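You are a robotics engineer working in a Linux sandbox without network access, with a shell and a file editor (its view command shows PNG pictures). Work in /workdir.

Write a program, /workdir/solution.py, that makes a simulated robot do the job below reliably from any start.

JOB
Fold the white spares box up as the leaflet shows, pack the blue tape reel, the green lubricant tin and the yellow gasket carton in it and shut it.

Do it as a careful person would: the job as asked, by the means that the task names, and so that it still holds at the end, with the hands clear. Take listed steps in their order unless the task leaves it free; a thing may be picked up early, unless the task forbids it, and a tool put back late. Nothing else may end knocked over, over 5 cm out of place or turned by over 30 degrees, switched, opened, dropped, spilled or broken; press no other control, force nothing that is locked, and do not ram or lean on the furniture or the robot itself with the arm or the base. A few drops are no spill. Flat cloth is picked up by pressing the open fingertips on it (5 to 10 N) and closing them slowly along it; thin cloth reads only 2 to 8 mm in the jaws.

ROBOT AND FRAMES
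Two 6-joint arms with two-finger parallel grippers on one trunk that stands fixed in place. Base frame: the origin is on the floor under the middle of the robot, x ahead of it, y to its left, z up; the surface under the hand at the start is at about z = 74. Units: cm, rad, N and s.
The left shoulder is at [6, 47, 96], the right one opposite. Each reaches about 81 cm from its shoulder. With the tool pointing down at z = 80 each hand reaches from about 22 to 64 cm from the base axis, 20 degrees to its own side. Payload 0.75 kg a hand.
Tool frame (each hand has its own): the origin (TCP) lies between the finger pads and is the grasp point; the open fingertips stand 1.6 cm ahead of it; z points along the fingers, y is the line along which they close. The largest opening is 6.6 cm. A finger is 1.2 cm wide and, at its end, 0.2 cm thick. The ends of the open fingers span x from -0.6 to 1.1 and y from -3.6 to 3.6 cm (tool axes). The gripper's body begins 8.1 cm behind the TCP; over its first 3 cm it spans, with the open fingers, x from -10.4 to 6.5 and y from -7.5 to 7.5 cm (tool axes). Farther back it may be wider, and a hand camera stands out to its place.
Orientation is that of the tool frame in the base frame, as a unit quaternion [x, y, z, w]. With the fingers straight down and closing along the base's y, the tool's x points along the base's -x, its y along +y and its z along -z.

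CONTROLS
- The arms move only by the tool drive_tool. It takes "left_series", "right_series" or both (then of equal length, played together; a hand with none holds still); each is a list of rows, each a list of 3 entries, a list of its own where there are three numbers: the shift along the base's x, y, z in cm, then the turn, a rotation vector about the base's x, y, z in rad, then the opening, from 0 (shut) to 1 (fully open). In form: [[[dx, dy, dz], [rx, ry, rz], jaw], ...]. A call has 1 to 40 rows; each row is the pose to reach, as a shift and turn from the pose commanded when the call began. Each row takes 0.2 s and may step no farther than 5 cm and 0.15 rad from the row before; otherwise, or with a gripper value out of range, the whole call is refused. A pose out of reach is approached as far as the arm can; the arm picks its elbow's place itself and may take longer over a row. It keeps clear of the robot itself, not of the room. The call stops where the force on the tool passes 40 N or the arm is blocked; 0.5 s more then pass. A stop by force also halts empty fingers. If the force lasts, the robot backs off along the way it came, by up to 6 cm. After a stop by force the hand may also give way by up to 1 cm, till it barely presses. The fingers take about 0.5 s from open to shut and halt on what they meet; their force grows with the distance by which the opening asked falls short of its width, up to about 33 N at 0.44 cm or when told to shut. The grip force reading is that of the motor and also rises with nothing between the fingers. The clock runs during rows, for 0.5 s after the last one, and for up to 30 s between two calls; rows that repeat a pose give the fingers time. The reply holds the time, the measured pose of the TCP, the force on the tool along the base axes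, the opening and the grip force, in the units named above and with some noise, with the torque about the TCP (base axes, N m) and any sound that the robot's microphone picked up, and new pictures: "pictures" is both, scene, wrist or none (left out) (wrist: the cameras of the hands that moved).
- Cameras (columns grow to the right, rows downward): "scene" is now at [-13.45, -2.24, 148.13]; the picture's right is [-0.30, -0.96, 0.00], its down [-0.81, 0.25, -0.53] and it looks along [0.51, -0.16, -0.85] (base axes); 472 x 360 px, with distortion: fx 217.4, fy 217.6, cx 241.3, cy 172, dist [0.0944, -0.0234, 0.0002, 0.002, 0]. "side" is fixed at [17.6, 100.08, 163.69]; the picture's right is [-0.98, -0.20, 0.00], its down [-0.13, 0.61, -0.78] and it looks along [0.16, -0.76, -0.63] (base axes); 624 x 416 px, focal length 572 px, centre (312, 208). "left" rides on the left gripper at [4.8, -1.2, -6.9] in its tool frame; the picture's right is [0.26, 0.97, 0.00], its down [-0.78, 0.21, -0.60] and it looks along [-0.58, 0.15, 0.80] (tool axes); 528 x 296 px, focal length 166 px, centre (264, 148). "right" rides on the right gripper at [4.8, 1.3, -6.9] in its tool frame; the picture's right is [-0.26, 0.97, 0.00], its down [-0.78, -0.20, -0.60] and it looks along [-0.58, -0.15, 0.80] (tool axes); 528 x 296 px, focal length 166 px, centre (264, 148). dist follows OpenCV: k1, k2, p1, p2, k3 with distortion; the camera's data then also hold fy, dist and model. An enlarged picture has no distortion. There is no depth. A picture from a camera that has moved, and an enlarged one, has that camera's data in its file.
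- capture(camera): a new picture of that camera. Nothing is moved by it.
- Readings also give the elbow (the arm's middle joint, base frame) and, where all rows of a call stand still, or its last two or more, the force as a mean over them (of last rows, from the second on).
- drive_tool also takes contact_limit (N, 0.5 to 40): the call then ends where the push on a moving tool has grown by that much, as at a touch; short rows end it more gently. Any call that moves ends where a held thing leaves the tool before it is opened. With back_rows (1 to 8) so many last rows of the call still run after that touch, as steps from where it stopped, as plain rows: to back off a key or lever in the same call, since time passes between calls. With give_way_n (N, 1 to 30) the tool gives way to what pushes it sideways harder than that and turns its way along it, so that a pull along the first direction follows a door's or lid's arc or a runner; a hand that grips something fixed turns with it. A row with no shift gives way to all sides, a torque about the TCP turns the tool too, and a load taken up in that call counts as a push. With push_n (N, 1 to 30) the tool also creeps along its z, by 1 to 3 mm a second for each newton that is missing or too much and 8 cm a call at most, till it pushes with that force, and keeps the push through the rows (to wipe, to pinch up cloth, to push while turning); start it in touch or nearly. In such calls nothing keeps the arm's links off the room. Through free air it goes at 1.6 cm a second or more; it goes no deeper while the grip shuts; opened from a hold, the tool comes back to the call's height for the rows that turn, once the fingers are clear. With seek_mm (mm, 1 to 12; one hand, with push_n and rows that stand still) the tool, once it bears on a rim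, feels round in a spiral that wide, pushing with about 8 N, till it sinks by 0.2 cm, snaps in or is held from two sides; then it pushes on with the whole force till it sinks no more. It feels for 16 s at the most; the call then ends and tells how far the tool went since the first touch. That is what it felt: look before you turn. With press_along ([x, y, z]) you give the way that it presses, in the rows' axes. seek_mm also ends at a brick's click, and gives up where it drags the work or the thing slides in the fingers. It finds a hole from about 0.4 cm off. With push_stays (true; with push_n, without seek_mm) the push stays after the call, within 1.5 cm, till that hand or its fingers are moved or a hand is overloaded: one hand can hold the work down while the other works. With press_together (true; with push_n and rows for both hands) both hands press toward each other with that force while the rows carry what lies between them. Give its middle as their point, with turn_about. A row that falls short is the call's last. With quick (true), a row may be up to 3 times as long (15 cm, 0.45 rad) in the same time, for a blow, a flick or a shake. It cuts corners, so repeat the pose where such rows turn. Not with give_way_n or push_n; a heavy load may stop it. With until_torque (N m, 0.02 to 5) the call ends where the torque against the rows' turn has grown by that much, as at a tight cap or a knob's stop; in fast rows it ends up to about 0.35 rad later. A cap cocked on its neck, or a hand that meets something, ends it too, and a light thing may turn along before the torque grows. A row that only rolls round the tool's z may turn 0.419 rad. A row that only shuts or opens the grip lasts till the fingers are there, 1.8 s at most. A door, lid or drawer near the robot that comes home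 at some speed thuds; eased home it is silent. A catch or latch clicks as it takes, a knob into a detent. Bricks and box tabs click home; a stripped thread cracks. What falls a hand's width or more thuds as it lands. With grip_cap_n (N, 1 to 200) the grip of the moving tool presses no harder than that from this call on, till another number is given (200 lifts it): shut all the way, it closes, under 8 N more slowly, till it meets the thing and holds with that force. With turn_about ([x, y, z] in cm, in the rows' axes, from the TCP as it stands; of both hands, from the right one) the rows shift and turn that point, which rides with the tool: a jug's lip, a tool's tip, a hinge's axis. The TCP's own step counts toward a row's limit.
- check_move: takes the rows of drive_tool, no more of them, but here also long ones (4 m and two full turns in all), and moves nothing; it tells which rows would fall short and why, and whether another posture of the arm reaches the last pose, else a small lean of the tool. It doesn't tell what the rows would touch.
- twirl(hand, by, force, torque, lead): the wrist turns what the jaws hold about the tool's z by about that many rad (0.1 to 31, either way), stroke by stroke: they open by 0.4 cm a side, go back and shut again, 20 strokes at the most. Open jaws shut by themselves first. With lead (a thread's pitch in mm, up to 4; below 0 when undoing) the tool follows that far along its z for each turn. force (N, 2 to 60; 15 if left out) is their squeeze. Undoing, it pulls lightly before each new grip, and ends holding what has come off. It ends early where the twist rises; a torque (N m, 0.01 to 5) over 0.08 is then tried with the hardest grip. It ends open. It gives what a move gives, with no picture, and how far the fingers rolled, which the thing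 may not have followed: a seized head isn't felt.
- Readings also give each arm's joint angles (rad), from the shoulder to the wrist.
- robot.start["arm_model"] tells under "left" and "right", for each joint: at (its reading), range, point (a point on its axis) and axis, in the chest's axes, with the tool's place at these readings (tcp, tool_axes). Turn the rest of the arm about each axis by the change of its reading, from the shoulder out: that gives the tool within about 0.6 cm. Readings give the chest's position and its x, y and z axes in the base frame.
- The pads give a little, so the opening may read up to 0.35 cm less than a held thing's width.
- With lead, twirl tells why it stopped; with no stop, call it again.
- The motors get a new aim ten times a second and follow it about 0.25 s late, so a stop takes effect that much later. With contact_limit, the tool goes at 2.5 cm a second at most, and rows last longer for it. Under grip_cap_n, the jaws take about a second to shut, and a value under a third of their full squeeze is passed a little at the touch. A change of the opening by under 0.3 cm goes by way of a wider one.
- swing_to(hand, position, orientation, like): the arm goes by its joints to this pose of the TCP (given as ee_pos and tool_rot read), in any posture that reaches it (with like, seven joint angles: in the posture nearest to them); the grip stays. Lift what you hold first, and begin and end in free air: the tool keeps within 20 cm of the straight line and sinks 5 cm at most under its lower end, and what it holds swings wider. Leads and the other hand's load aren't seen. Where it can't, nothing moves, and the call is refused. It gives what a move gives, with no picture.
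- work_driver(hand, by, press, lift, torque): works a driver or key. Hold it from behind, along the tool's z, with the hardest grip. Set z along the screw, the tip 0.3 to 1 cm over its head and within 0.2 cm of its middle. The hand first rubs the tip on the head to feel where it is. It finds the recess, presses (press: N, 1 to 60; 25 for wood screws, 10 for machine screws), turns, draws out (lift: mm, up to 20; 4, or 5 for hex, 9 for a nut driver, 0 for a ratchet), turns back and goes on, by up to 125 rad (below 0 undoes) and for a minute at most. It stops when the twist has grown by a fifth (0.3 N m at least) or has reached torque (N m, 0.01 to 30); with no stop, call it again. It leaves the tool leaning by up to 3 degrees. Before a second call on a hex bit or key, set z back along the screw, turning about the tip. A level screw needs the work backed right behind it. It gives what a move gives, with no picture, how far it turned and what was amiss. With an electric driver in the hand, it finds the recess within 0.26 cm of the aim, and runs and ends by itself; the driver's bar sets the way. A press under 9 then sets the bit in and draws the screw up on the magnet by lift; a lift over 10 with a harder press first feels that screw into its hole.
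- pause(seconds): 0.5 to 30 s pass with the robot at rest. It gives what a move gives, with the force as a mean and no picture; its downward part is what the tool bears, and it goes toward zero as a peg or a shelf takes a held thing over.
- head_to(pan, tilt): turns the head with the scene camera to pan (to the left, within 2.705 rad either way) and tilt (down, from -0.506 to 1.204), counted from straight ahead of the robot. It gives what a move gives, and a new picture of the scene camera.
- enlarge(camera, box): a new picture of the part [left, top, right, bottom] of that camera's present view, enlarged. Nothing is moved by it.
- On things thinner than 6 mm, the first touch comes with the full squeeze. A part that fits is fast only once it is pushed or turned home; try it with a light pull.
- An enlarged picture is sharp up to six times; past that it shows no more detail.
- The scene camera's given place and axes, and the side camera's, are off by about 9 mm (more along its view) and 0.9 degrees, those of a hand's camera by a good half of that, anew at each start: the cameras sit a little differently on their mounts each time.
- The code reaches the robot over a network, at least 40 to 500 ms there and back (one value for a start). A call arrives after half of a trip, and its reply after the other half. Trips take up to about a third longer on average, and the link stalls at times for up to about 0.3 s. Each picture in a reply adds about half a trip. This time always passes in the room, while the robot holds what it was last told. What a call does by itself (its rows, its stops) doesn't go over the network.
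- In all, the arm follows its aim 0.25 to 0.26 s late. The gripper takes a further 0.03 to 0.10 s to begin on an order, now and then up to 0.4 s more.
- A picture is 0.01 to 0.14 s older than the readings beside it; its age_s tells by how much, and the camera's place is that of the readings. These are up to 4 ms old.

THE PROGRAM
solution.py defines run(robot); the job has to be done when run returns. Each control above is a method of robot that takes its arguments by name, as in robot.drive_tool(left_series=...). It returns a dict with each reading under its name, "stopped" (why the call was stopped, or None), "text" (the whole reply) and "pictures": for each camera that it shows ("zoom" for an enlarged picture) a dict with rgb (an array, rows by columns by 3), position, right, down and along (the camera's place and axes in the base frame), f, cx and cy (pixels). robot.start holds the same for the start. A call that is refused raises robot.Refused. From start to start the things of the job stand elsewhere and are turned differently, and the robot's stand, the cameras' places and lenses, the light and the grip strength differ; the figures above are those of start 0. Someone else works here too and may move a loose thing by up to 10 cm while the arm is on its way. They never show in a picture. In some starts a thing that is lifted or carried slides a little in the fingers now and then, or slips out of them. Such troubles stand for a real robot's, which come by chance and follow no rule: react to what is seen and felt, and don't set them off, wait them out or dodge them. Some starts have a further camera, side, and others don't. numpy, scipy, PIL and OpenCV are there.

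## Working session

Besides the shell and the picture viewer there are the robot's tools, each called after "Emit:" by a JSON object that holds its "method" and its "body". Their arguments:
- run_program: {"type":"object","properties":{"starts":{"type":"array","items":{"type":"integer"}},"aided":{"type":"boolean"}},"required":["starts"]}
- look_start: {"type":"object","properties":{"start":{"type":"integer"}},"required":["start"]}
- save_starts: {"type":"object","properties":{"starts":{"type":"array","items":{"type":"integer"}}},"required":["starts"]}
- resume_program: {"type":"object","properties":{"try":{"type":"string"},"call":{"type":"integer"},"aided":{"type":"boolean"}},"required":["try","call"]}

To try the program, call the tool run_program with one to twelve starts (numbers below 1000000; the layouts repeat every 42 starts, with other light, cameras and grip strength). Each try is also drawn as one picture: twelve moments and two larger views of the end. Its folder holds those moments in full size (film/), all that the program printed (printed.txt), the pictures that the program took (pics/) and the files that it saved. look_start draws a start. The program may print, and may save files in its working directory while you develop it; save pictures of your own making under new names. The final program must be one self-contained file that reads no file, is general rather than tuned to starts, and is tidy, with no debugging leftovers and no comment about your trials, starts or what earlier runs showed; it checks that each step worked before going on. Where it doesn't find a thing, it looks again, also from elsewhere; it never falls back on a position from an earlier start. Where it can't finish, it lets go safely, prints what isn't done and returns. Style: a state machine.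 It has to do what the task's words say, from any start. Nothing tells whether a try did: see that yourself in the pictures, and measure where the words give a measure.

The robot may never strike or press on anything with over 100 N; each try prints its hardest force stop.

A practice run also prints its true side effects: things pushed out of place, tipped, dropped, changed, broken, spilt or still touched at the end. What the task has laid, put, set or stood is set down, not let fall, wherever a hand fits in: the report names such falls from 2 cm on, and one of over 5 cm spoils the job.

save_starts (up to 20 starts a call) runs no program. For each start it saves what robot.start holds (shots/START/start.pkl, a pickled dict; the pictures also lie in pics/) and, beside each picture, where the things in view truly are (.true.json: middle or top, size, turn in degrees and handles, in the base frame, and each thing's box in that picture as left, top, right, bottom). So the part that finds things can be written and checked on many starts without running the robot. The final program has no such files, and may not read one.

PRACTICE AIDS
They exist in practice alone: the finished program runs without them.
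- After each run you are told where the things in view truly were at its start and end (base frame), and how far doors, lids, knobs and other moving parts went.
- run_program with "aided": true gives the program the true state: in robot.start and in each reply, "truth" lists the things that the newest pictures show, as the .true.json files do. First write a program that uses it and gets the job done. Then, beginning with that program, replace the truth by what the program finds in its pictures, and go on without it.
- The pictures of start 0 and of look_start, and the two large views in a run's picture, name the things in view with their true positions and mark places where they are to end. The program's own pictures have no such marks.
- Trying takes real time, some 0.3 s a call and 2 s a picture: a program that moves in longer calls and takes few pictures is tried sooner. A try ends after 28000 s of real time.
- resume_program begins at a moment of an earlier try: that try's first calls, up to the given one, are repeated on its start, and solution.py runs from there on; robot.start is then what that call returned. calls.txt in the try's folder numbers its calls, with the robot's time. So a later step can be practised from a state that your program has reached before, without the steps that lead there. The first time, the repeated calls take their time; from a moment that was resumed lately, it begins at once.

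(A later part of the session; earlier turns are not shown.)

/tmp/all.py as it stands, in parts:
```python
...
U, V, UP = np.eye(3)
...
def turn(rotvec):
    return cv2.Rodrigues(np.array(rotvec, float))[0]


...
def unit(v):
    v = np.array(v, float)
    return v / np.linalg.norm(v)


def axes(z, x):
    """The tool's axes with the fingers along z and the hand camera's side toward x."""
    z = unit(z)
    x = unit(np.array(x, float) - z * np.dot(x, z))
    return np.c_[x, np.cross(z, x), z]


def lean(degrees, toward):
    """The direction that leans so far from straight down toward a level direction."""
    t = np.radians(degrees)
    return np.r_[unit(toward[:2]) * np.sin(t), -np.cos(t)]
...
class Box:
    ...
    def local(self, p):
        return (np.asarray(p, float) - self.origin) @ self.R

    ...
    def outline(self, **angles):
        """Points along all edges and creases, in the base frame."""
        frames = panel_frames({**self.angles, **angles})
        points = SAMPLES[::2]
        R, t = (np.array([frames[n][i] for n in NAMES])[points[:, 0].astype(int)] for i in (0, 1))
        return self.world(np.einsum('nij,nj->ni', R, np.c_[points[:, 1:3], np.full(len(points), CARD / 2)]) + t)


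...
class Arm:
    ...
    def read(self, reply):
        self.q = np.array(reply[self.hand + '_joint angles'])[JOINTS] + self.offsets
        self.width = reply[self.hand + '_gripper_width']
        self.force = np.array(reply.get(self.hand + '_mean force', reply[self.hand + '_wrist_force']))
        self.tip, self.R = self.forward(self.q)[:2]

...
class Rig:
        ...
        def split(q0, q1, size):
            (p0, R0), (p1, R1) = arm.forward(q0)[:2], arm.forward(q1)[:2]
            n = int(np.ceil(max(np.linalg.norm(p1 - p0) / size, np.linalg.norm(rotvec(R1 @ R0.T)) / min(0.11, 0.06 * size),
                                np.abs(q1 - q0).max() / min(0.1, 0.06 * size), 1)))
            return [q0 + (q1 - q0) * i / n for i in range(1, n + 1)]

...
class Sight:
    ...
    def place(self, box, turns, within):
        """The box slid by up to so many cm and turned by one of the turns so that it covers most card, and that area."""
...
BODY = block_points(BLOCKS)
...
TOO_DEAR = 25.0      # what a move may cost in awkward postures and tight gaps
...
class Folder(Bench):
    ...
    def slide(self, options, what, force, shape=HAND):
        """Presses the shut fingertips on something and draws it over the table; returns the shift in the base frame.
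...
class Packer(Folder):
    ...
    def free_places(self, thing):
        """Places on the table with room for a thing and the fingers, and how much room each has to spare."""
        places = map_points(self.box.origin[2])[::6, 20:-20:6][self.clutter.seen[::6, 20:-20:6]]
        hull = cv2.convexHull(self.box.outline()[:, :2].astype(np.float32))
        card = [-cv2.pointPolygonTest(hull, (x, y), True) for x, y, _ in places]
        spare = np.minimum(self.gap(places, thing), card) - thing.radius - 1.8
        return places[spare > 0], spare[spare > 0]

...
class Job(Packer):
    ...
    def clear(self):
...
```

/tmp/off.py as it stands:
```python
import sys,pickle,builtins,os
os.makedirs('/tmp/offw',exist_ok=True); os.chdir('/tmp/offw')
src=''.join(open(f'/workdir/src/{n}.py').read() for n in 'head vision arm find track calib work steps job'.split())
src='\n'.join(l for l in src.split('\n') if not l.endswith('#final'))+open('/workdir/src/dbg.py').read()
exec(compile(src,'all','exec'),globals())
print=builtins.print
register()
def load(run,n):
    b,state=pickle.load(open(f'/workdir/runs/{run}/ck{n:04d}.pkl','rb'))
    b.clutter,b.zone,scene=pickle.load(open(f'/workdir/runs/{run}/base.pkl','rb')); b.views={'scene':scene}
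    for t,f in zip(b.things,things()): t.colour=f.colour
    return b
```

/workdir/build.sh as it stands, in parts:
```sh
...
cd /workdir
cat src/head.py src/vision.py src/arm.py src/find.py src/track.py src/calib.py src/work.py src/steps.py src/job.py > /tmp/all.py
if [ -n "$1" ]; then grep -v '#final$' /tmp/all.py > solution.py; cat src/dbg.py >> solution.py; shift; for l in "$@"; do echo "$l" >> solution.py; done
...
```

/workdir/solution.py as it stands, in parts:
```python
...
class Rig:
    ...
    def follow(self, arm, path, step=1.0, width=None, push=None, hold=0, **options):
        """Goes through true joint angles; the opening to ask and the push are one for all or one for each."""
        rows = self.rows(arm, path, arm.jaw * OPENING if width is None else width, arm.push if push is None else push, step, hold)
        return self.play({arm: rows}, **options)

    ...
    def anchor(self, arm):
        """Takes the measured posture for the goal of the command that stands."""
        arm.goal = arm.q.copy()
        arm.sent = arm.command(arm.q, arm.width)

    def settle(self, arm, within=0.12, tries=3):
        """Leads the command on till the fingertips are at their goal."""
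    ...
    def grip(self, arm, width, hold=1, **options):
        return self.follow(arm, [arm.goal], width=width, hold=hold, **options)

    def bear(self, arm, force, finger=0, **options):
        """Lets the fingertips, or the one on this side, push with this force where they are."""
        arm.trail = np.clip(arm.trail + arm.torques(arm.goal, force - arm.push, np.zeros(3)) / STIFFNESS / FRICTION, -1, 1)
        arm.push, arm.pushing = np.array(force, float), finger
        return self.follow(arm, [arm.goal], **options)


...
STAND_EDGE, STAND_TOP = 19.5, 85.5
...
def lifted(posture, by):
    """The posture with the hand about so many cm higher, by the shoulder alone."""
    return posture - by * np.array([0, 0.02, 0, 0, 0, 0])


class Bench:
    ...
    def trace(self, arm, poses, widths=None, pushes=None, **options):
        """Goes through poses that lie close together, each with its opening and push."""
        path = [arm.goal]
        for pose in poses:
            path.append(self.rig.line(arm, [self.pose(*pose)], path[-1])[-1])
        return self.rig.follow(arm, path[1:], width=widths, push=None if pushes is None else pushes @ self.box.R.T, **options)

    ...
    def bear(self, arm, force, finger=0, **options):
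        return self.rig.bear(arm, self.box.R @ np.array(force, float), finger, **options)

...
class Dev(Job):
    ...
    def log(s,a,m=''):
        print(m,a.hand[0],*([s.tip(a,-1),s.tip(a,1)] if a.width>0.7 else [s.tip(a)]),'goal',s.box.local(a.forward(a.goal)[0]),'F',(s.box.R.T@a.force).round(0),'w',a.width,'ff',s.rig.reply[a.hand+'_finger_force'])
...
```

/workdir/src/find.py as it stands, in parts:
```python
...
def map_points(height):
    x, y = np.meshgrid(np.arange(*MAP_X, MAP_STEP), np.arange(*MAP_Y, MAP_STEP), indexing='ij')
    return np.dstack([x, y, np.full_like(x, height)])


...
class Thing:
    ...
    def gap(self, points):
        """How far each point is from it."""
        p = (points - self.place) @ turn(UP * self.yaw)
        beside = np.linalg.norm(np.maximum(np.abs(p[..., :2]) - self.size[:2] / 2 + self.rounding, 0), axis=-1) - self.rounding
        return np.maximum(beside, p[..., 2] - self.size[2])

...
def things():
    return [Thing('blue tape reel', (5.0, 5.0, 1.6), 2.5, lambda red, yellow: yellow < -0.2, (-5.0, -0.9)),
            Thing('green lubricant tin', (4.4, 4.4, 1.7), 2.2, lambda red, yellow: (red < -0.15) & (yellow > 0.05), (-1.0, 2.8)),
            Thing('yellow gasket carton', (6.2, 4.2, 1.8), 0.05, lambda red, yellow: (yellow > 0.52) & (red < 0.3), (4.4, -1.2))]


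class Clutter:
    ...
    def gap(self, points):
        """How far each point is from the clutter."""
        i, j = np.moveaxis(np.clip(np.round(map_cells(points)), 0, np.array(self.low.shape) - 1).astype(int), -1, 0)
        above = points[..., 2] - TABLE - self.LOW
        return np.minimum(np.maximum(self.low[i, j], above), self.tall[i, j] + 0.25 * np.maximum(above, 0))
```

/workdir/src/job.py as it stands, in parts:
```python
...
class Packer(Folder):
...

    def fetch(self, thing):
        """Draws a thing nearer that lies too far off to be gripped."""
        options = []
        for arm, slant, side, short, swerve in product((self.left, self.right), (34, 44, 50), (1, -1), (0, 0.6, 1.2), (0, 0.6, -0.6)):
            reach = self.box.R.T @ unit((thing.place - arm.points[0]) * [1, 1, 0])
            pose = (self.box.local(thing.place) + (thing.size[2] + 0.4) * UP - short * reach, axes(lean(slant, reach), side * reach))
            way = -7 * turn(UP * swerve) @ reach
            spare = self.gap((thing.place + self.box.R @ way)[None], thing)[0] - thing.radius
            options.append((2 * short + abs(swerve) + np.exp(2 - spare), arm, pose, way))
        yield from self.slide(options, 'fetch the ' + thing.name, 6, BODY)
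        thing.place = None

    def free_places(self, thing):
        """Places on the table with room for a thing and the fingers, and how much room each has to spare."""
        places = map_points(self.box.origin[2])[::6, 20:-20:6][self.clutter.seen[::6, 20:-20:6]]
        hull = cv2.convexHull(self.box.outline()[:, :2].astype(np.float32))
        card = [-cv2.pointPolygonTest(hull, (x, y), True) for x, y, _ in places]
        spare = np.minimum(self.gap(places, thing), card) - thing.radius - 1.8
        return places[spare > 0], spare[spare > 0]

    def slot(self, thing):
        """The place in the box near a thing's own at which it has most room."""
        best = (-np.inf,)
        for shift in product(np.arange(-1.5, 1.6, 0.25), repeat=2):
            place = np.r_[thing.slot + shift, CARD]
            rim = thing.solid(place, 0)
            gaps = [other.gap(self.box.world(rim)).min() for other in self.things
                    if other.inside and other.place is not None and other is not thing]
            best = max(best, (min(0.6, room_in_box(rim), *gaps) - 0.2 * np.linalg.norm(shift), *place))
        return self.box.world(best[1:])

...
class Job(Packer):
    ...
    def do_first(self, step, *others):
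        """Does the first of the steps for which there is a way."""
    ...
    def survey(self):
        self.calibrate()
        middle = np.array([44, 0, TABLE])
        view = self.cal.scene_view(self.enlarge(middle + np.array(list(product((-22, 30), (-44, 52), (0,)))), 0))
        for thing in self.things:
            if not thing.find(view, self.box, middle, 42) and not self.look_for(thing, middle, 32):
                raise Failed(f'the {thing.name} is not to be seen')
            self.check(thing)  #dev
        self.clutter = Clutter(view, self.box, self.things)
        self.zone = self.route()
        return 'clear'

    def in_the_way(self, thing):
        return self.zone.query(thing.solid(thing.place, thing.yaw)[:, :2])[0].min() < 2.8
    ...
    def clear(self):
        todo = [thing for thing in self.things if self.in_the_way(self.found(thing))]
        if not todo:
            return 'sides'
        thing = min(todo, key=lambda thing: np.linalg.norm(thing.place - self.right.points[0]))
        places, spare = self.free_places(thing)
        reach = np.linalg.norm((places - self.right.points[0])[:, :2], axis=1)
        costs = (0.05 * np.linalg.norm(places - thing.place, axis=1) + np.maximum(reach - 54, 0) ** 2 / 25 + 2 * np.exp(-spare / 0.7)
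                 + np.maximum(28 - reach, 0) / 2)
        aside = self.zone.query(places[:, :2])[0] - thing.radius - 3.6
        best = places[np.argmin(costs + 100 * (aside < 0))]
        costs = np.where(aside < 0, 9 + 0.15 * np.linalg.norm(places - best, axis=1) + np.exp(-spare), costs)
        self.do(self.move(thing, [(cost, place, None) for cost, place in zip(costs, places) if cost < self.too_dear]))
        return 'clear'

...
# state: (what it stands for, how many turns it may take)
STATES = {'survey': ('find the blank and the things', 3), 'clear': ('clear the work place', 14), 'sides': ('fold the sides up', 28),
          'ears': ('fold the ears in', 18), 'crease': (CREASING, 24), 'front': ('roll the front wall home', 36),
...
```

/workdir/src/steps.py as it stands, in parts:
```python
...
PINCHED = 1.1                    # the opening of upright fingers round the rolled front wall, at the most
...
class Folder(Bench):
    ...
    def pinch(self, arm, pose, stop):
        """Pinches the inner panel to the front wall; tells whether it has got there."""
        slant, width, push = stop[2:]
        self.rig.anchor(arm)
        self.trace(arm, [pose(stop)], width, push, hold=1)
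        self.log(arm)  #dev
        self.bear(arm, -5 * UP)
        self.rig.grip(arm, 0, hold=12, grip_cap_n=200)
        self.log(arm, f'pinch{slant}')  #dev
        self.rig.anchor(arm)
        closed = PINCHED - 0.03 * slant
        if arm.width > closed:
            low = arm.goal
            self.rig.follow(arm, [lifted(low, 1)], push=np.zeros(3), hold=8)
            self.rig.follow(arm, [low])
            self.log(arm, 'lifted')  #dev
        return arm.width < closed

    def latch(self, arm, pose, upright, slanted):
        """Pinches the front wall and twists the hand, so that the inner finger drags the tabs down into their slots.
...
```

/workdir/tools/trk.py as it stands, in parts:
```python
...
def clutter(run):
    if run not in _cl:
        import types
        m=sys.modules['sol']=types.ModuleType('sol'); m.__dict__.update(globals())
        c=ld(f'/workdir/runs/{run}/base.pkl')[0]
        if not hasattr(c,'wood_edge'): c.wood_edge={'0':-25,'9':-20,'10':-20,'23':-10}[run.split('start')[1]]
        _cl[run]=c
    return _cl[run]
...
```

View /tmp/m.png

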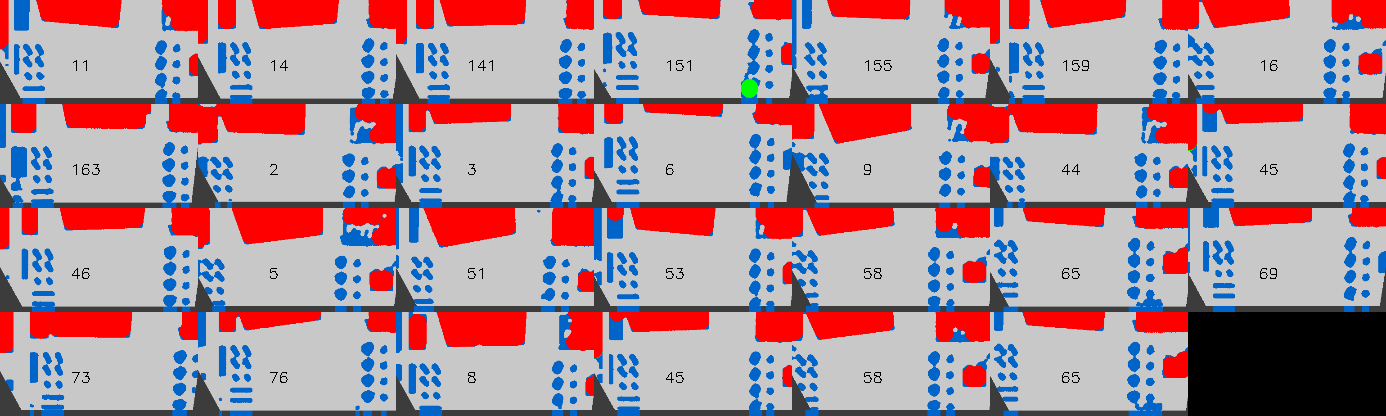

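```bash
cd /workdir && cat > /tmp/c.py <<'E'
exec(open('/tmp/off.py').read())
import glob
from multiprocessing import Pool
class Got(Exception): pass
def sim(a):
    run,seed=a
    n=int(sorted(glob.glob(f'/workdir/runs/{run}/ck*.pkl'))[1][-8:-4]); b=load(run,n)
    rng=np.random.default_rng(seed); out=[]; globals()['print']=lambda *a,**k:None
    t=b.things[2]
    if seed==0 and '155' in run: t.place=np.array([64.5,11.42,74.]); t.yaw=np.radians(-32)
    if seed:
        pl,sp=b.free_places(t); pl=pl[(np.linalg.norm(pl-t.place,axis=1)<10)]
        if len(pl): t.place=pl[rng.integers(len(pl))]
        t.yaw=rng.uniform(0,3.14)
    start=(t.place.round()[:2].tolist(),round(np.degrees(t.yaw)))
    def park(*a): raise Got()
    b.park=park
    def do(step):
        try:
            for _ in step: pass
        except Got:
            tb=sys.exc_info()[2]; L={}
            while tb: L.update(tb.tb_frame.f_locals) if tb.tb_frame.f_code.co_name in('move','slide','fetch') else 0; tb=tb.tb_next
            th=L['thing']
            if 'force' in L: th.place=th.place+L['way']; out.append(f"F{L['arm'].hand[0]}{th.place.round()[:2]}")
            else: th.place=L['place']; th.yaw+=L['spin']; out.append(f"{th.name[0]}{L['arm'].hand[0]}{th.place.round()[:2]}{L['cost']:.0f}")
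    b.do=do
    for i in range(14):
        try:
            if b.clear()=='sides': return 'ok  ',run,seed,start,' '.join(out)
            b.too_dear=TOO_DEAR
        except NoWay: out.append('x'); b.too_dear=min(3*b.too_dear,9*TOO_DEAR)
    return 'FAIL',run,seed,start,' '.join(out)
runs=[d.split('/')[-1] for d in sorted(glob.glob('/workdir/runs/115_*'))]
jobs=[(r,s) for r in runs for s in (range(10) if r[-3:] in('151','155','t11') else range(2))]
with Pool(os.cpu_count()) as p: R=p.map(sim,jobs,1)
for r in R:
    if r[0]=='FAIL' or r[4].count('[')>3 or 'x' in r[4]: builtins.print(*r[:4],r[4][:170])
builtins.print(len(R),sum(r[0]=='FAIL' for r in R))
E
nproc; time OMP_NUM_THREADS=1 python3 /tmp/c.py
```

```text
2
ok   115_start11 7 ([58.0, -2.0], 161) br[ 48. -14.]1 x yl[54. -6.]44 yr[ 58. -16.]9 gl[ 30. -18.]7
ok   115_start151 0 ([56.0, -3.0], 162) gr[ 54. -18.]3 br[ 36. -40.]3 x yl[47. -8.]26 yr[ 62. -40.]5
FAIL 115_start151 2 ([62.0, 2.0], 54) gr[ 54. -18.]3 br[ 36. -40.]3 x x x x x x x x x x x x
FAIL 115_start151 3 ([62.0, 0.0], 43) gr[ 54. -18.]3 br[ 36. -40.]3 x x x x x x x x x x x x
FAIL 115_start151 4 ([62.0, -7.0], 92) gr[ 54. -18.]3 br[ 36. -40.]3 x x x x x x x x x x x x
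ok   115_start151 5 ([60.0, -1.0], 145) gr[ 54. -18.]3 br[ 36. -40.]3 x yl[ 46. -13.]39 yr[ 62. -40.]4
FAIL 115_start151 7 ([64.0, -1.0], 161) gr[ 54. -18.]3 br[ 36. -40.]3 x x x x x x x x x x x x
FAIL 115_start155 0 ([64.0, 11.0], -32) br[ 58. -37.]3 gr[ 34. -38.]5 yl[52. -4.]16 yl[52. -4.]15 yl[52. -4.]15 yl[52. -4.]15 yl[52. -4.]15 yl[52. -4.]15 yl[52. -4.]15 yl[52. -4.]15 yl[52. -4.]15 yl[52. -4.]15 
ok   115_start155 1 ([60.0, 10.0], 171) br[ 58. -37.]3 gr[ 34. -38.]5 yl[52. -4.]16 yr[ 60. -12.]13
FAIL 115_start155 2 ([64.0, 4.0], 54) br[ 58. -37.]3 gr[ 34. -38.]5 x x x x x x x x x x x x
FAIL 115_start155 3 ([64.0, 0.0], 43) br[ 58. -37.]3 gr[ 34. -38.]5 x x x x x x x x x x x x
FAIL 115_start155 4 ([62.0, 12.0], 92) br[ 58. -37.]3 gr[ 34. -38.]5 yl[54. -2.]20 yl[54. -2.]19 yl[54. -2.]19 yl[54. -2.]19 yl[54. -2.]19 yl[54. -2.]19 yl[54. -2.]19 yl[54. -2.]19 yl[54. -2.]19 yl[54. -2.]19 
FAIL 115_start155 5 ([62.0, 10.0], 145) br[ 58. -37.]3 gr[ 34. -38.]5 yl[52. -4.]15 yl[52. -4.]15 yl[52. -4.]15 yl[52. -4.]15 yl[52. -4.]15 yl[52. -4.]15 yl[52. -4.]15 yl[52. -4.]15 yl[52. -4.]15 yl[52. -4.]15 
FAIL 115_start155 6 ([60.0, 8.0], 62) br[ 58. -37.]3 gr[ 34. -38.]5 x x x x x x x x x x x x
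ok   115_start155 7 ([64.0, 11.0], 161) br[ 58. -37.]3 gr[ 34. -38.]5 yl[52. -4.]16 yr[ 60. -12.]15
ok   115_start155 8 ([62.0, 12.0], 178) br[ 58. -37.]3 gr[ 34. -38.]5 yl[52. -4.]16 yr[ 60. -12.]14
FAIL 115_start155 9 ([60.0, 6.0], 52) br[ 58. -37.]3 gr[ 34. -38.]5 x x x x x x x x x x x x
ok   115_start16 0 ([39.0, 9.0], 72) br[ 30. -31.]3 yr[ 32. -40.]7 gl[47. -4.]17 gr[ 58. -31.]3
ok   115_start16 1 ([41.0, 8.0], 171) br[ 30. -31.]3 yl[41. -1.]15 yr[ 58. -31.]4 gl[32. -6.]18 gr[ 30. -40.]3
ok   115_start2 0 ([38.0, -4.0], 1) br[ 52. -38.]7 yr[ 60. -13.]9 gr[ 34. -10.]16 gr[ 29. -34.]4
ok   115_start9 0 ([43.0, -1.0], 87) br[ 52. -37.]2 yr[ 58. -14.]5 gl[30. -7.]14 gr[ 29. -36.]4
ok   115_start9 1 ([44.0, 0.0], 171) br[ 52. -37.]3 yr[ 58. -14.]6 gl[30. -7.]14 gr[ 29. -36.]4
48 11
real	1m23.684s
user	2m43.906s
sys	0m0.574s
```

```bash
cd /workdir && python3 - <<'E'
p='src/job.py'; s=open(p).read()
old=s[s.index("    def fetch(self, thing):"):s.index("    def slot(self, thing):")]
new='''    def fetch(self, thing):
        """Draws a thing nearer that lies too far off to be gripped."""
        ways = np.array([-7 * turn(UP * swerve) @ unit(thing.place * [1, 1, 0]) for swerve in np.linspace(-0.6, 1.2, 7)])
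        ends = thing.place + ways
        costs = np.exp(1 - self.spare_room(ends, thing)) + 0.2 * np.linalg.norm(ends - self.right.points[0], axis=1)
        options, way = [], self.box.R.T @ ways[np.argmin(costs)]
        for arm, slant, side, short in product((self.left, self.right), (34, 44, 50), (1, -1), (0, 0.6, 1.2)):
            reach = self.box.R.T @ unit((thing.place - arm.points[0]) * [1, 1, 0])
            pose = (self.box.local(thing.place) + (thing.size[2] + 0.4) * UP - short * reach, axes(lean(slant, reach), side * reach))
            options.append((2 * short + 2 * (1 + unit(way) @ reach), arm, pose, way))
        yield from self.slide(options, 'fetch the ' + thing.name, 6, BODY)
        thing.place = None

    def spare_room(self, places, thing):
        """How far a thing would be from the card and from all else at each of these places."""
        hull = cv2.convexHull(self.box.outline()[:, :2].astype(np.float32))
        card = [-cv2.pointPolygonTest(hull, (x, y), True) for x, y, _ in places]
        return np.minimum(self.gap(places, thing), card) - thing.radius

    def free_places(self, thing):
        """Places on the table with room for a thing and the fingers, and how much room each has to spare."""
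        places = map_points(self.box.origin[2])[::6, 20:-20:6][self.clutter.seen[::6, 20:-20:6]]
        spare = self.spare_room(places, thing) - 1.8
        return places[spare > 0], spare[spare > 0]

'''
s=s.replace(old,new)
old=s[s.index("        reach = np.linalg.norm((places - self.right.points[0])[:, :2], axis=1)"):s.index("        return 'clear'\n\n    def flap_steps")]
new='''        reach, far = (np.linalg.norm((places - point)[:, :2], axis=1) for point in (self.right.points[0], thing.place))
        costs = 0.05 * far + np.maximum(reach - 54, 0) ** 2 / 25 + 2 * np.exp(-spare / 0.7) + np.maximum(28 - reach, 0) / 2
        aside = self.zone.query(places[:, :2])[0] > thing.radius + 3.6
        best = places[np.argmin(costs + 100 * ~aside)]
        halfway = 9 + 0.15 * np.linalg.norm(places - best, axis=1) + 0.2 * np.maximum(reach - 54, 0) + np.exp(-spare)
        costs = np.where(aside, costs, np.where(far > 4, halfway, np.inf))
        move = self.move(thing, [(cost, place, None) for cost, place in zip(costs, places) if cost < self.too_dear])
        self.attempts['clear', thing.name] += 1
        steps = [move, self.fetch(thing)]
        self.do_first(*(steps if self.attempts['clear', thing.name] % 5 else steps[::-1]))      # moves alone may lead to and fro
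'''
s=s.replace(old,new).replace("'clear the work place', 14","'clear the work place', 24")
open(p,'w').write(s)
E
sed -i "s/range(14)/range(18)/" /tmp/c.py; time OMP_NUM_THREADS=1 python3 /tmp/c.py
```

```text
ok   115_start11 7 ([58.0, -2.0], 161) br[ 48. -14.]1 Fr[51. -4.] yr[ 58. -16.]7 gl[ 30. -18.]7
ok   115_start151 0 ([56.0, -3.0], 162) gr[ 54. -18.]3 br[ 36. -40.]3 Fr[51. -8.] yr[ 62. -40.]7
ok   115_start151 2 ([62.0, 2.0], 54) gr[ 54. -18.]3 br[ 36. -40.]3 Fl[58. -4.] yr[ 62. -14.]11
ok   115_start151 3 ([62.0, 0.0], 43) gr[ 54. -18.]3 br[ 36. -40.]3 Fr[58. -5.] yr[ 62. -14.]10
ok   115_start151 4 ([62.0, -7.0], 92) gr[ 54. -18.]3 br[ 36. -40.]3 Fr[55. -8.] yr[ 28. -40.]10
ok   115_start151 5 ([60.0, -1.0], 145) gr[ 54. -18.]3 br[ 36. -40.]3 Fr[56. -6.] Fr[ 50. -10.] yr[ 62. -40.]5
ok   115_start151 7 ([64.0, -1.0], 161) gr[ 54. -18.]3 br[ 36. -40.]3 Fr[59. -6.] yr[ 62. -40.]16
ok   115_start155 0 ([64.0, 11.0], -32) br[ 58. -37.]3 gr[ 34. -38.]5 yl[44. -8.]17 yr[ 26. -37.]8
ok   115_start155 1 ([60.0, 10.0], 171) br[ 58. -37.]3 gr[ 34. -38.]5 yl[41. -7.]16 yr[ 26. -37.]10
ok   115_start155 2 ([64.0, 4.0], 54) br[ 58. -37.]3 gr[ 34. -38.]5 Fl[58. -1.] yr[ 60. -12.]14
ok   115_start155 3 ([64.0, 0.0], 43) br[ 58. -37.]3 gr[ 34. -38.]5 Fl[58. -3.] yr[ 60. -12.]10
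ok   115_start155 4 ([62.0, 12.0], 92) br[ 58. -37.]3 gr[ 34. -38.]5 yl[44. -8.]21 yr[ 60. -12.]9
ok   115_start155 5 ([62.0, 10.0], 145) br[ 58. -37.]3 gr[ 34. -38.]5 yl[44. -8.]16 yr[ 26. -37.]8
ok   115_start155 6 ([60.0, 8.0], 62) br[ 58. -37.]3 gr[ 34. -38.]5 Fl[57.  2.] yr[ 60. -12.]20
ok   115_start155 7 ([64.0, 11.0], 161) br[ 58. -37.]3 gr[ 34. -38.]5 yl[44. -8.]16 yr[ 60. -12.]11
ok   115_start155 8 ([62.0, 12.0], 178) br[ 58. -37.]3 gr[ 34. -38.]5 yl[41. -7.]16 yr[ 26. -37.]9
ok   115_start155 9 ([60.0, 6.0], 52) br[ 58. -37.]3 gr[ 34. -38.]5 Fl[55.  2.] yr[ 60. -12.]13
ok   115_start16 0 ([39.0, 9.0], 72) br[ 30. -31.]3 yr[ 32. -40.]7 gl[41. -6.]17 gr[ 58. -31.]2
ok   115_start16 1 ([41.0, 8.0], 171) br[ 30. -31.]3 yl[36. -2.]15 yr[ 58. -31.]3 gl[32. -6.]18 gr[ 30. -40.]3
ok   115_start2 0 ([38.0, -4.0], 1) br[ 52. -38.]7 yr[ 60. -13.]9 gr[ 34. -10.]16 gr[ 29. -34.]4
ok   115_start9 0 ([43.0, -1.0], 87) br[ 52. -37.]2 yr[ 58. -14.]5 gl[30. -7.]14 gr[ 29. -36.]4
ok   115_start9 1 ([44.0, 0.0], 171) br[ 52. -37.]3 yr[ 58. -14.]6 gl[30. -7.]14 gr[ 29. -36.]4
48 0
real	1m4.781s
user	2m7.198s
sys	0m0.304s
```

```bash
cd /workdir && python3 - <<'E'
p='src/job.py'; s=open(p).read()
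s=s.replace('''        move = self.move(thing, [(cost, place, None) for cost, place in zip(costs, places) if cost < self.too_dear])
        self.attempts['clear', thing.name] += 1
        steps = [move, self.fetch(thing)]
        self.do_first(*(steps if self.attempts['clear', thing.name] % 5 else steps[::-1]))      # moves alone may lead to and fro
''','''        self.do_first(self.move(thing, [(cost, place, None) for cost, place in zip(costs, places) if cost < self.too_dear]),
                      self.fetch(thing))
''')
s=s.replace('''        costs = np.exp(1 - self.spare_room(ends, thing)) + 0.2 * np.linalg.norm(ends - self.right.points[0], axis=1)
        options, way = [], self.box.R.T @ ways[np.argmin(costs)]
''','''        cramped = np.exp(1.5 - np.minimum(self.spare_room(ends, thing), ends[:, 0] - STAND_EDGE - 14))
        best = np.argmin(cramped + 0.2 * np.linalg.norm(ends - self.right.points[0], axis=1))
        options, way = [], self.box.R.T @ ways[best]
''').replace("options.append((2 * short + 2 * (1 + unit(way) @ reach), arm, pose, way))","options.append((cramped[best] + 2 * short + 2 * (1 + unit(way) @ reach), arm, pose, way))")
open(p,'w').write(s)
p='src/steps.py'; s=open(p).read()
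old=s[s.index("        self.trace(arm, [pose(stop)], width, push, hold=1)\n"):s.index("        return arm.width < closed")]
new='''        self.trace(arm, [pose(stop)], width, push, hold=1)
        if slant:
            self.rig.settle(arm, 0.15, 2)
        self.log(arm)  #dev
        self.bear(arm, -5 * UP)
        self.rig.grip(arm, 0, hold=12, grip_cap_n=200)
        self.log(arm, f'pinch{slant}')  #dev
        self.rig.anchor(arm)
        low, closed = arm.goal, PINCHED - 0.03 * slant
        for _ in range(2):
            if arm.width > closed:      # a lift eases the tabs off the floor
                self.rig.follow(arm, [lifted(low, 1)], push=np.zeros(3), hold=8)
                self.rig.follow(arm, [low])
                self.log(arm, 'lifted')  #dev
'''
s=s.replace(old,new)
open(p,'w').write(s)
E
OMP_NUM_THREADS=1 python3 /tmp/c.py | grep -E "FAIL| x |^[0-9]"; ./build.sh; python3 /tmp/unused.py; awk 'length>140' solution.py | wc -l; grep -n "print(" solution.py; cp solution.py /tmp/final_116.py; mkdir -p /tmp/src_116; cp src/*.py /tmp/src_116/
```

```text
48 0
unused method Job survey
unused method Job clear
unused method Job sides
unused method Job ears
unused method Job front
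unused method Job back
unused method Job wings
unused method Job tuck
unused method Job pack
unused method Job close
unused top run
2454 lines; longest 140
0
2446:            print(f'Could not {STATES[state][0]}: {trouble}')
2454:    print('Not done: ' + '; '.join(left) if left else 'The box is folded, packed and shut.')
```

Emit:
{"method": "run_program", "body": {"starts": [193,197,169,170,176,178,180,185,190,195,203,208]}}

```text
start 193: the program ran to its end; ended at 1580 s after 754 calls; force stops 0; side effects: none; picture: runs/116_start193/film.png
truly, at the start (base frame, cm): white spares box middle [36.2, 18.1, 74.1], turned -112.0 degrees; blue tape reel middle [44.2, -8.9, 74.8], turned -171.0 degrees; white spares box inside top [36.3, 18.1, 74.3], turned -112.0 degrees; green lubricant tin middle [33.4, -4.2, 74.9], turned -162.0 degrees; yellow gasket carton middle [55.0, -3.4, 74.9], turned 163.0 degrees; black diffuser middle [32.3, -24.2, 75.2], turned -90.0 degrees; black diffuser middle [41.1, -24.2, 75.2], turned -90.0 degrees; white spares box front wall middle [28.7, 21.1, 74.1], turned to -0.0 degrees (shut 90.0, open 0.0); white spares box left side middle [40.3, 28.7, 74.1], turned to 0.0 degrees (shut 90.0, open 0.0); white spares box back wall middle [43.7, 15.2, 74.1], turned to -0.0 degrees (shut 90.0, open 0.0); white spares box wall top middle [26.3, 22.0, 74.1], turned to -0.0 degrees (shut 90.0, open 0.0); white spares box left front ear middle [32.6, 31.7, 74.1], turned to -0.0 degrees (shut 90.0, open 0.0); white spares box right back ear middle [39.5, 4.7, 74.1], turned to 0.0 degrees (shut 90.0, open 0.0); white spares box left back ear middle [47.8, 25.7, 74.1], turned to 0.0 degrees (shut 90.0, open 0.0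); white spares box inner wall middle [24.1, 22.9, 74.1], turned to -0.0 degrees (shut 90.0, open 0.0); white spares box right side middle [32.0, 7.6, 74.1], turned to 0.0 degrees (shut 90.0, open 0.0)
truly, at the end (base frame, cm): white spares box middle [33.9, 1.3, 74.1], turned -7.0 degrees; blue tape reel middle [29.2, 1.8, 75.1], turned -105.0 degrees; white spares box inside top [33.9, 1.5, 74.3], turned -7.0 degrees; green lubricant tin middle [33.6, 4.4, 75.1], turned 152.0 degrees; yellow gasket carton middle [38.2, -0.2, 75.2], turned 173.0 degrees; cream impeller middle [32.3, -33.0, 75.0], turned -90.0 degrees; black diffuser middle [32.3, -24.2, 75.2], turned -90.0 degrees; clamp bridge middle [30.3, 45.0, 74.7], turned 0.0 degrees; clamp bridge middle [35.8, 45.0, 74.7], turned 0.0 degrees; cream impeller middle [41.1, -33.0, 75.0], turned -73.0 degrees; black diffuser middle [41.1, -24.2, 75.2], turned -90.0 degrees; black thumb knob middle [42.8, 41.8, 74.9], turned -90.0 degrees; black thumb knob middle [42.8, 48.2, 74.9], turned -90.0 degrees; blue valve cap middle [50.0, 41.8, 75.7], turned -90.0 degrees; cream impeller middle [49.9, -33.0, 75.0], turned -56.0 degrees; black diffuser middle [49.9, -24.2, 75.2], turned -90.0 degrees
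truly, parts that move: white spares box front wall turns from 90 (shut) to 0 (open) degrees: -0 at the start, -0.3 to 90.6 on the way, 89.3 at the end; white spares box left side turns from 90 (shut) to 0 (open) degrees: 0 at the start, 0 to 157.7 on the way, 90.1 at the end; white spares box back wall turns from 90 (shut) to 0 (open) degrees: -0 at the start, -0.1 to 90.6 on the way, 87.1 at the end; white spares box wall top turns from 90 (shut) to 0 (open) degrees: -0 at the start, -0 to 98.1 on the way, 86.6 at the end; white spares box left front ear turns from 90 (shut) to 0 (open) degrees: -0 at the start, -68.7 to 157.7 on the way, 89.5 at the end; white spares box right back ear turns from 90 (shut) to 0 (open) degrees: 0 at the start, -32.9 to 155.9 on the way, 89.3 at the end; white spares box left back ear turns from 90 (shut) to 0 (open) degrees: 0 at the start, -68.7 to 154.8 on the way, 89.3 at the end; white spares box inner wall turns from 90 (shut) to 0 (open) degrees: -0 at the start, -0.1 to 105.8 on the way, 92.4 at the end
The box is folded, packed and shut.

start 197: the program ran to its end; ended at 1824 s after 950 calls; force stops 2, the hardest at 40 N; side effects: none; picture: runs/116_start197/film.png
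truly, at the start (base frame, cm): white spares box middle [31.5, 19.6, 74.1], turned -87.0 degrees; blue tape reel middle [40.8, -0.9, 74.8], turned 171.0 degrees; white spares box inside top [31.7, 19.6, 74.3], turned -87.0 degrees; green lubricant tin middle [51.4, -4.4, 74.9], turned -152.0 degrees; yellow gasket carton middle [59.9, 5.0, 74.9], turned -22.0 degrees; white spares box left back ear middle [38.9, 31.4, 74.1], turned to 0.0 degrees (shut 90.0, open 0.0); white spares box back wall middle [39.6, 20.1, 74.1], turned to -0.0 degrees (shut 90.0, open 0.0); white spares box left lid wing middle [46.8, 30.8, 74.1], turned to 0.0 degrees (shut 90.0, open 0.0); white spares box lid middle [47.1, 20.6, 74.1], turned to -0.0 degrees (shut 90.0, open 0.0); white spares box left side middle [30.9, 30.9, 74.1], turned to 0.0 degrees (shut 90.0, open 0.0); white spares box right front ear middle [24.0, 7.9, 74.1], turned to -0.0 degrees (shut 90.0, open 0.0); white spares box right side middle [32.2, 8.3, 74.1], turned to 0.0 degrees (shut 90.0, open 0.0); white spares box lid flap middle [54.2, 21.0, 74.1], turned to 0.0 degrees (shut 90.0, open 0.0); black diffuser middle [27.3, -19.2, 75.2], turned -90.0 degrees; white spares box right back ear middle [40.2, 8.9, 74.1], turned to 0.0 degrees (shut 90.0, open 0.0); white spares box left front ear middle [22.6, 30.4, 74.1], turned to -0.0 degrees (shut 90.0, open 0.0)
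truly, at the end (base frame, cm): white spares box middle [34.7, 3.6, 74.1], turned -6.0 degrees; blue tape reel middle [29.7, 4.1, 75.1], turned -119.0 degrees; white spares box inside top [34.8, 3.8, 74.3], turned -6.0 degrees; green lubricant tin middle [33.6, 6.8, 75.1], turned 176.0 degrees; yellow gasket carton middle [38.7, 3.5, 75.2], turned -5.0 degrees; cream impeller middle [27.3, -28.0, 75.0], turned -90.0 degrees; cream impeller middle [36.1, -28.0, 75.0], turned -73.0 degrees; black thumb knob middle [37.8, 46.8, 74.9], turned -90.0 degrees; clamp bridge middle [30.8, 50.0, 74.7], turned 0.0 degrees; clamp bridge middle [25.3, 50.0, 74.7], turned 0.0 degrees; blue valve cap middle [45.0, 46.8, 75.7], turned -90.0 degrees; black diffuser middle [27.3, -19.2, 75.2], turned -90.0 degrees; black diffuser middle [36.1, -19.2, 75.2], turned -90.0 degrees; cream impeller middle [44.9, -28.0, 75.0], turned -56.0 degrees; black thumb knob middle [37.8, 53.2, 74.9], turned -90.0 degrees; blue valve cap middle [45.0, 53.2, 75.7], turned -90.0 degrees
truly, parts that move: white spares box left back ear turns from 90 (shut) to 0 (open) degrees: 0 at the start, -78.8 to 153.5 on the way, 89.4 at the end; white spares box back wall turns from 90 (shut) to 0 (open) degrees: -0 at the start, -0.2 to 90.6 on the way, 87.2 at the end; white spares box left lid wing turns from 90 (shut) to 0 (open) degrees: 0 at the start, 0 to 158.2 on the way, 90.8 at the end; white spares box lid turns from 90 (shut) to 0 (open) degrees: -0 at the start, -0.9 to 94.4 on the way, 94.4 at the end; white spares box left side turns from 90 (shut) to 0 (open) degrees: 0 at the start, 0 to 161.9 on the way, 90.2 at the end; white spares box right front ear turns from 90 (shut) to 0 (open) degrees: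 -0 at the start, -77.9 to 157.9 on the way, 89.5 at the end; white spares box right side turns from 90 (shut) to 0 (open) degrees: 0 at the start, -0.1 to 160.5 on the way, 90.3 at the end; white spares box lid flap turns from 90 (shut) to 0 (open) degrees: 0 at the start, 0 to 95.8 on the way, 85.1 at the end
The box is folded, packed and shut.

start 169: the program ran to its end; ended at 1854 s after 829 calls; force stops 1, the hardest at 40 N; side effects: none; picture: runs/116_start169/film.png
truly, at the start (base frame, cm): white spares box middle [36.8, 10.7, 74.1], turned -86.0 degrees; blue tape reel middle [36.2, -11.1, 74.8], turned 43.0 degrees; white spares box inside top [36.9, 10.7, 74.3], turned -86.0 degrees; green lubricant tin middle [50.0, -6.0, 74.9], turned 155.0 degrees; yellow gasket carton middle [58.4, -14.0, 74.9], turned 104.0 degrees; white spares box front wall middle [28.7, 10.1, 74.1], turned to -0.0 degrees (shut 90.0, open 0.0); white spares box wall top middle [26.2, 10.0, 74.1], turned to -0.0 degrees (shut 90.0, open 0.0); white spares box inner wall middle [23.8, 9.8, 74.1], turned to 0.0 degrees (shut 90.0, open 0.0); white spares box back wall middle [44.8, 11.2, 74.1], turned to -0.0 degrees (shut 90.0, open 0.0); white spares box right side middle [37.5, -0.6, 74.1], turned to 0.0 degrees (shut 90.0, open 0.0); white spares box left side middle [36.0, 22.0, 74.1], turned to 0.0 degrees (shut 90.0, open 0.0); white spares box right front ear middle [29.3, -1.1, 74.1], turned to -0.0 degrees (shut 90.0, open 0.0); white spares box left front ear middle [27.8, 21.4, 74.1], turned to -0.0 degrees (shut 90.0, open 0.0); black diffuser middle [36.1, -29.2, 75.2], turned -90.0 degrees; black diffuser middle [27.3, -29.2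, 75.2], turned -90.0 degrees; white spares box right back ear middle [45.5, 0.0, 74.1], turned to 0.0 degrees (shut 90.0, open 0.0)
truly, at the end (base frame, cm): white spares box middle [35.3, 1.2, 74.1], turned -12.0 degrees; blue tape reel middle [30.0, 1.5, 75.1], turned 7.0 degrees; white spares box inside top [35.3, 1.4, 74.3], turned -12.0 degrees; green lubricant tin middle [34.6, 4.4, 75.1], turned 124.0 degrees; yellow gasket carton middle [39.4, 0.0, 75.2], turned 172.0 degrees; black diffuser middle [36.1, -29.2, 75.2], turned -90.0 degrees; black diffuser middle [27.3, -29.2, 75.2], turned -90.0 degrees; clamp bridge middle [30.8, 40.0, 74.7], turned 0.0 degrees; black thumb knob middle [37.8, 36.8, 74.9], turned -90.0 degrees; black thumb knob middle [37.8, 43.2, 74.9], turned -90.0 degrees; cream impeller middle [36.1, -38.0, 75.0], turned -73.0 degrees; cream impeller middle [27.3, -38.0, 75.0], turned -90.0 degrees; clamp bridge middle [25.3, 40.0, 74.7], turned 0.0 degrees; blue valve cap middle [45.0, 36.8, 75.7], turned -90.0 degrees; blue valve cap middle [45.0, 43.2, 75.7], turned -90.0 degrees; black diffuser middle [44.9, -29.2, 75.2], turned -90.0 degrees
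truly, parts that move: white spares box front wall turns from 90 (shut) to 0 (open) degrees: -0 at the start, -0.2 to 90.7 on the way, 89.3 at the end; white spares box wall top turns from 90 (shut) to 0 (open) degrees: -0 at the start, -0 to 97.7 on the way, 88.4 at the end; white spares box inner wall turns from 90 (shut) to 0 (open) degrees: 0 at the start, -0.3 to 110.4 on the way, 90.6 at the end; white spares box back wall turns from 90 (shut) to 0 (open) degrees: -0 at the start, -0.4 to 90.6 on the way, 87.1 at the end; white spares box right side turns from 90 (shut) to 0 (open) degrees: 0 at the start, 0 to 158.8 on the way, 89.9 at the end; white spares box left side turns from 90 (shut) to 0 (open) degrees: 0 at the start, 0 to 157.3 on the way, 89.8 at the end; white spares box right front ear turns from 90 (shut) to 0 (open) degrees: -0 at the start, -72.5 to 157.8 on the way, 89.5 at the end; white spares box left front ear turns from 90 (shut) to 0 (open) degrees: -0 at the start, -67.6 to 157.2 on the way, 89.5 at the end
Could not pack the things: the yellow gasket carton is not where it was
The box is folded, packed and shut.

start 170: the program ran to its end; ended at 3125 s after 1395 calls; force stops 4, the hardest at 46 N; side effects: none; picture: runs/116_start170/film.png
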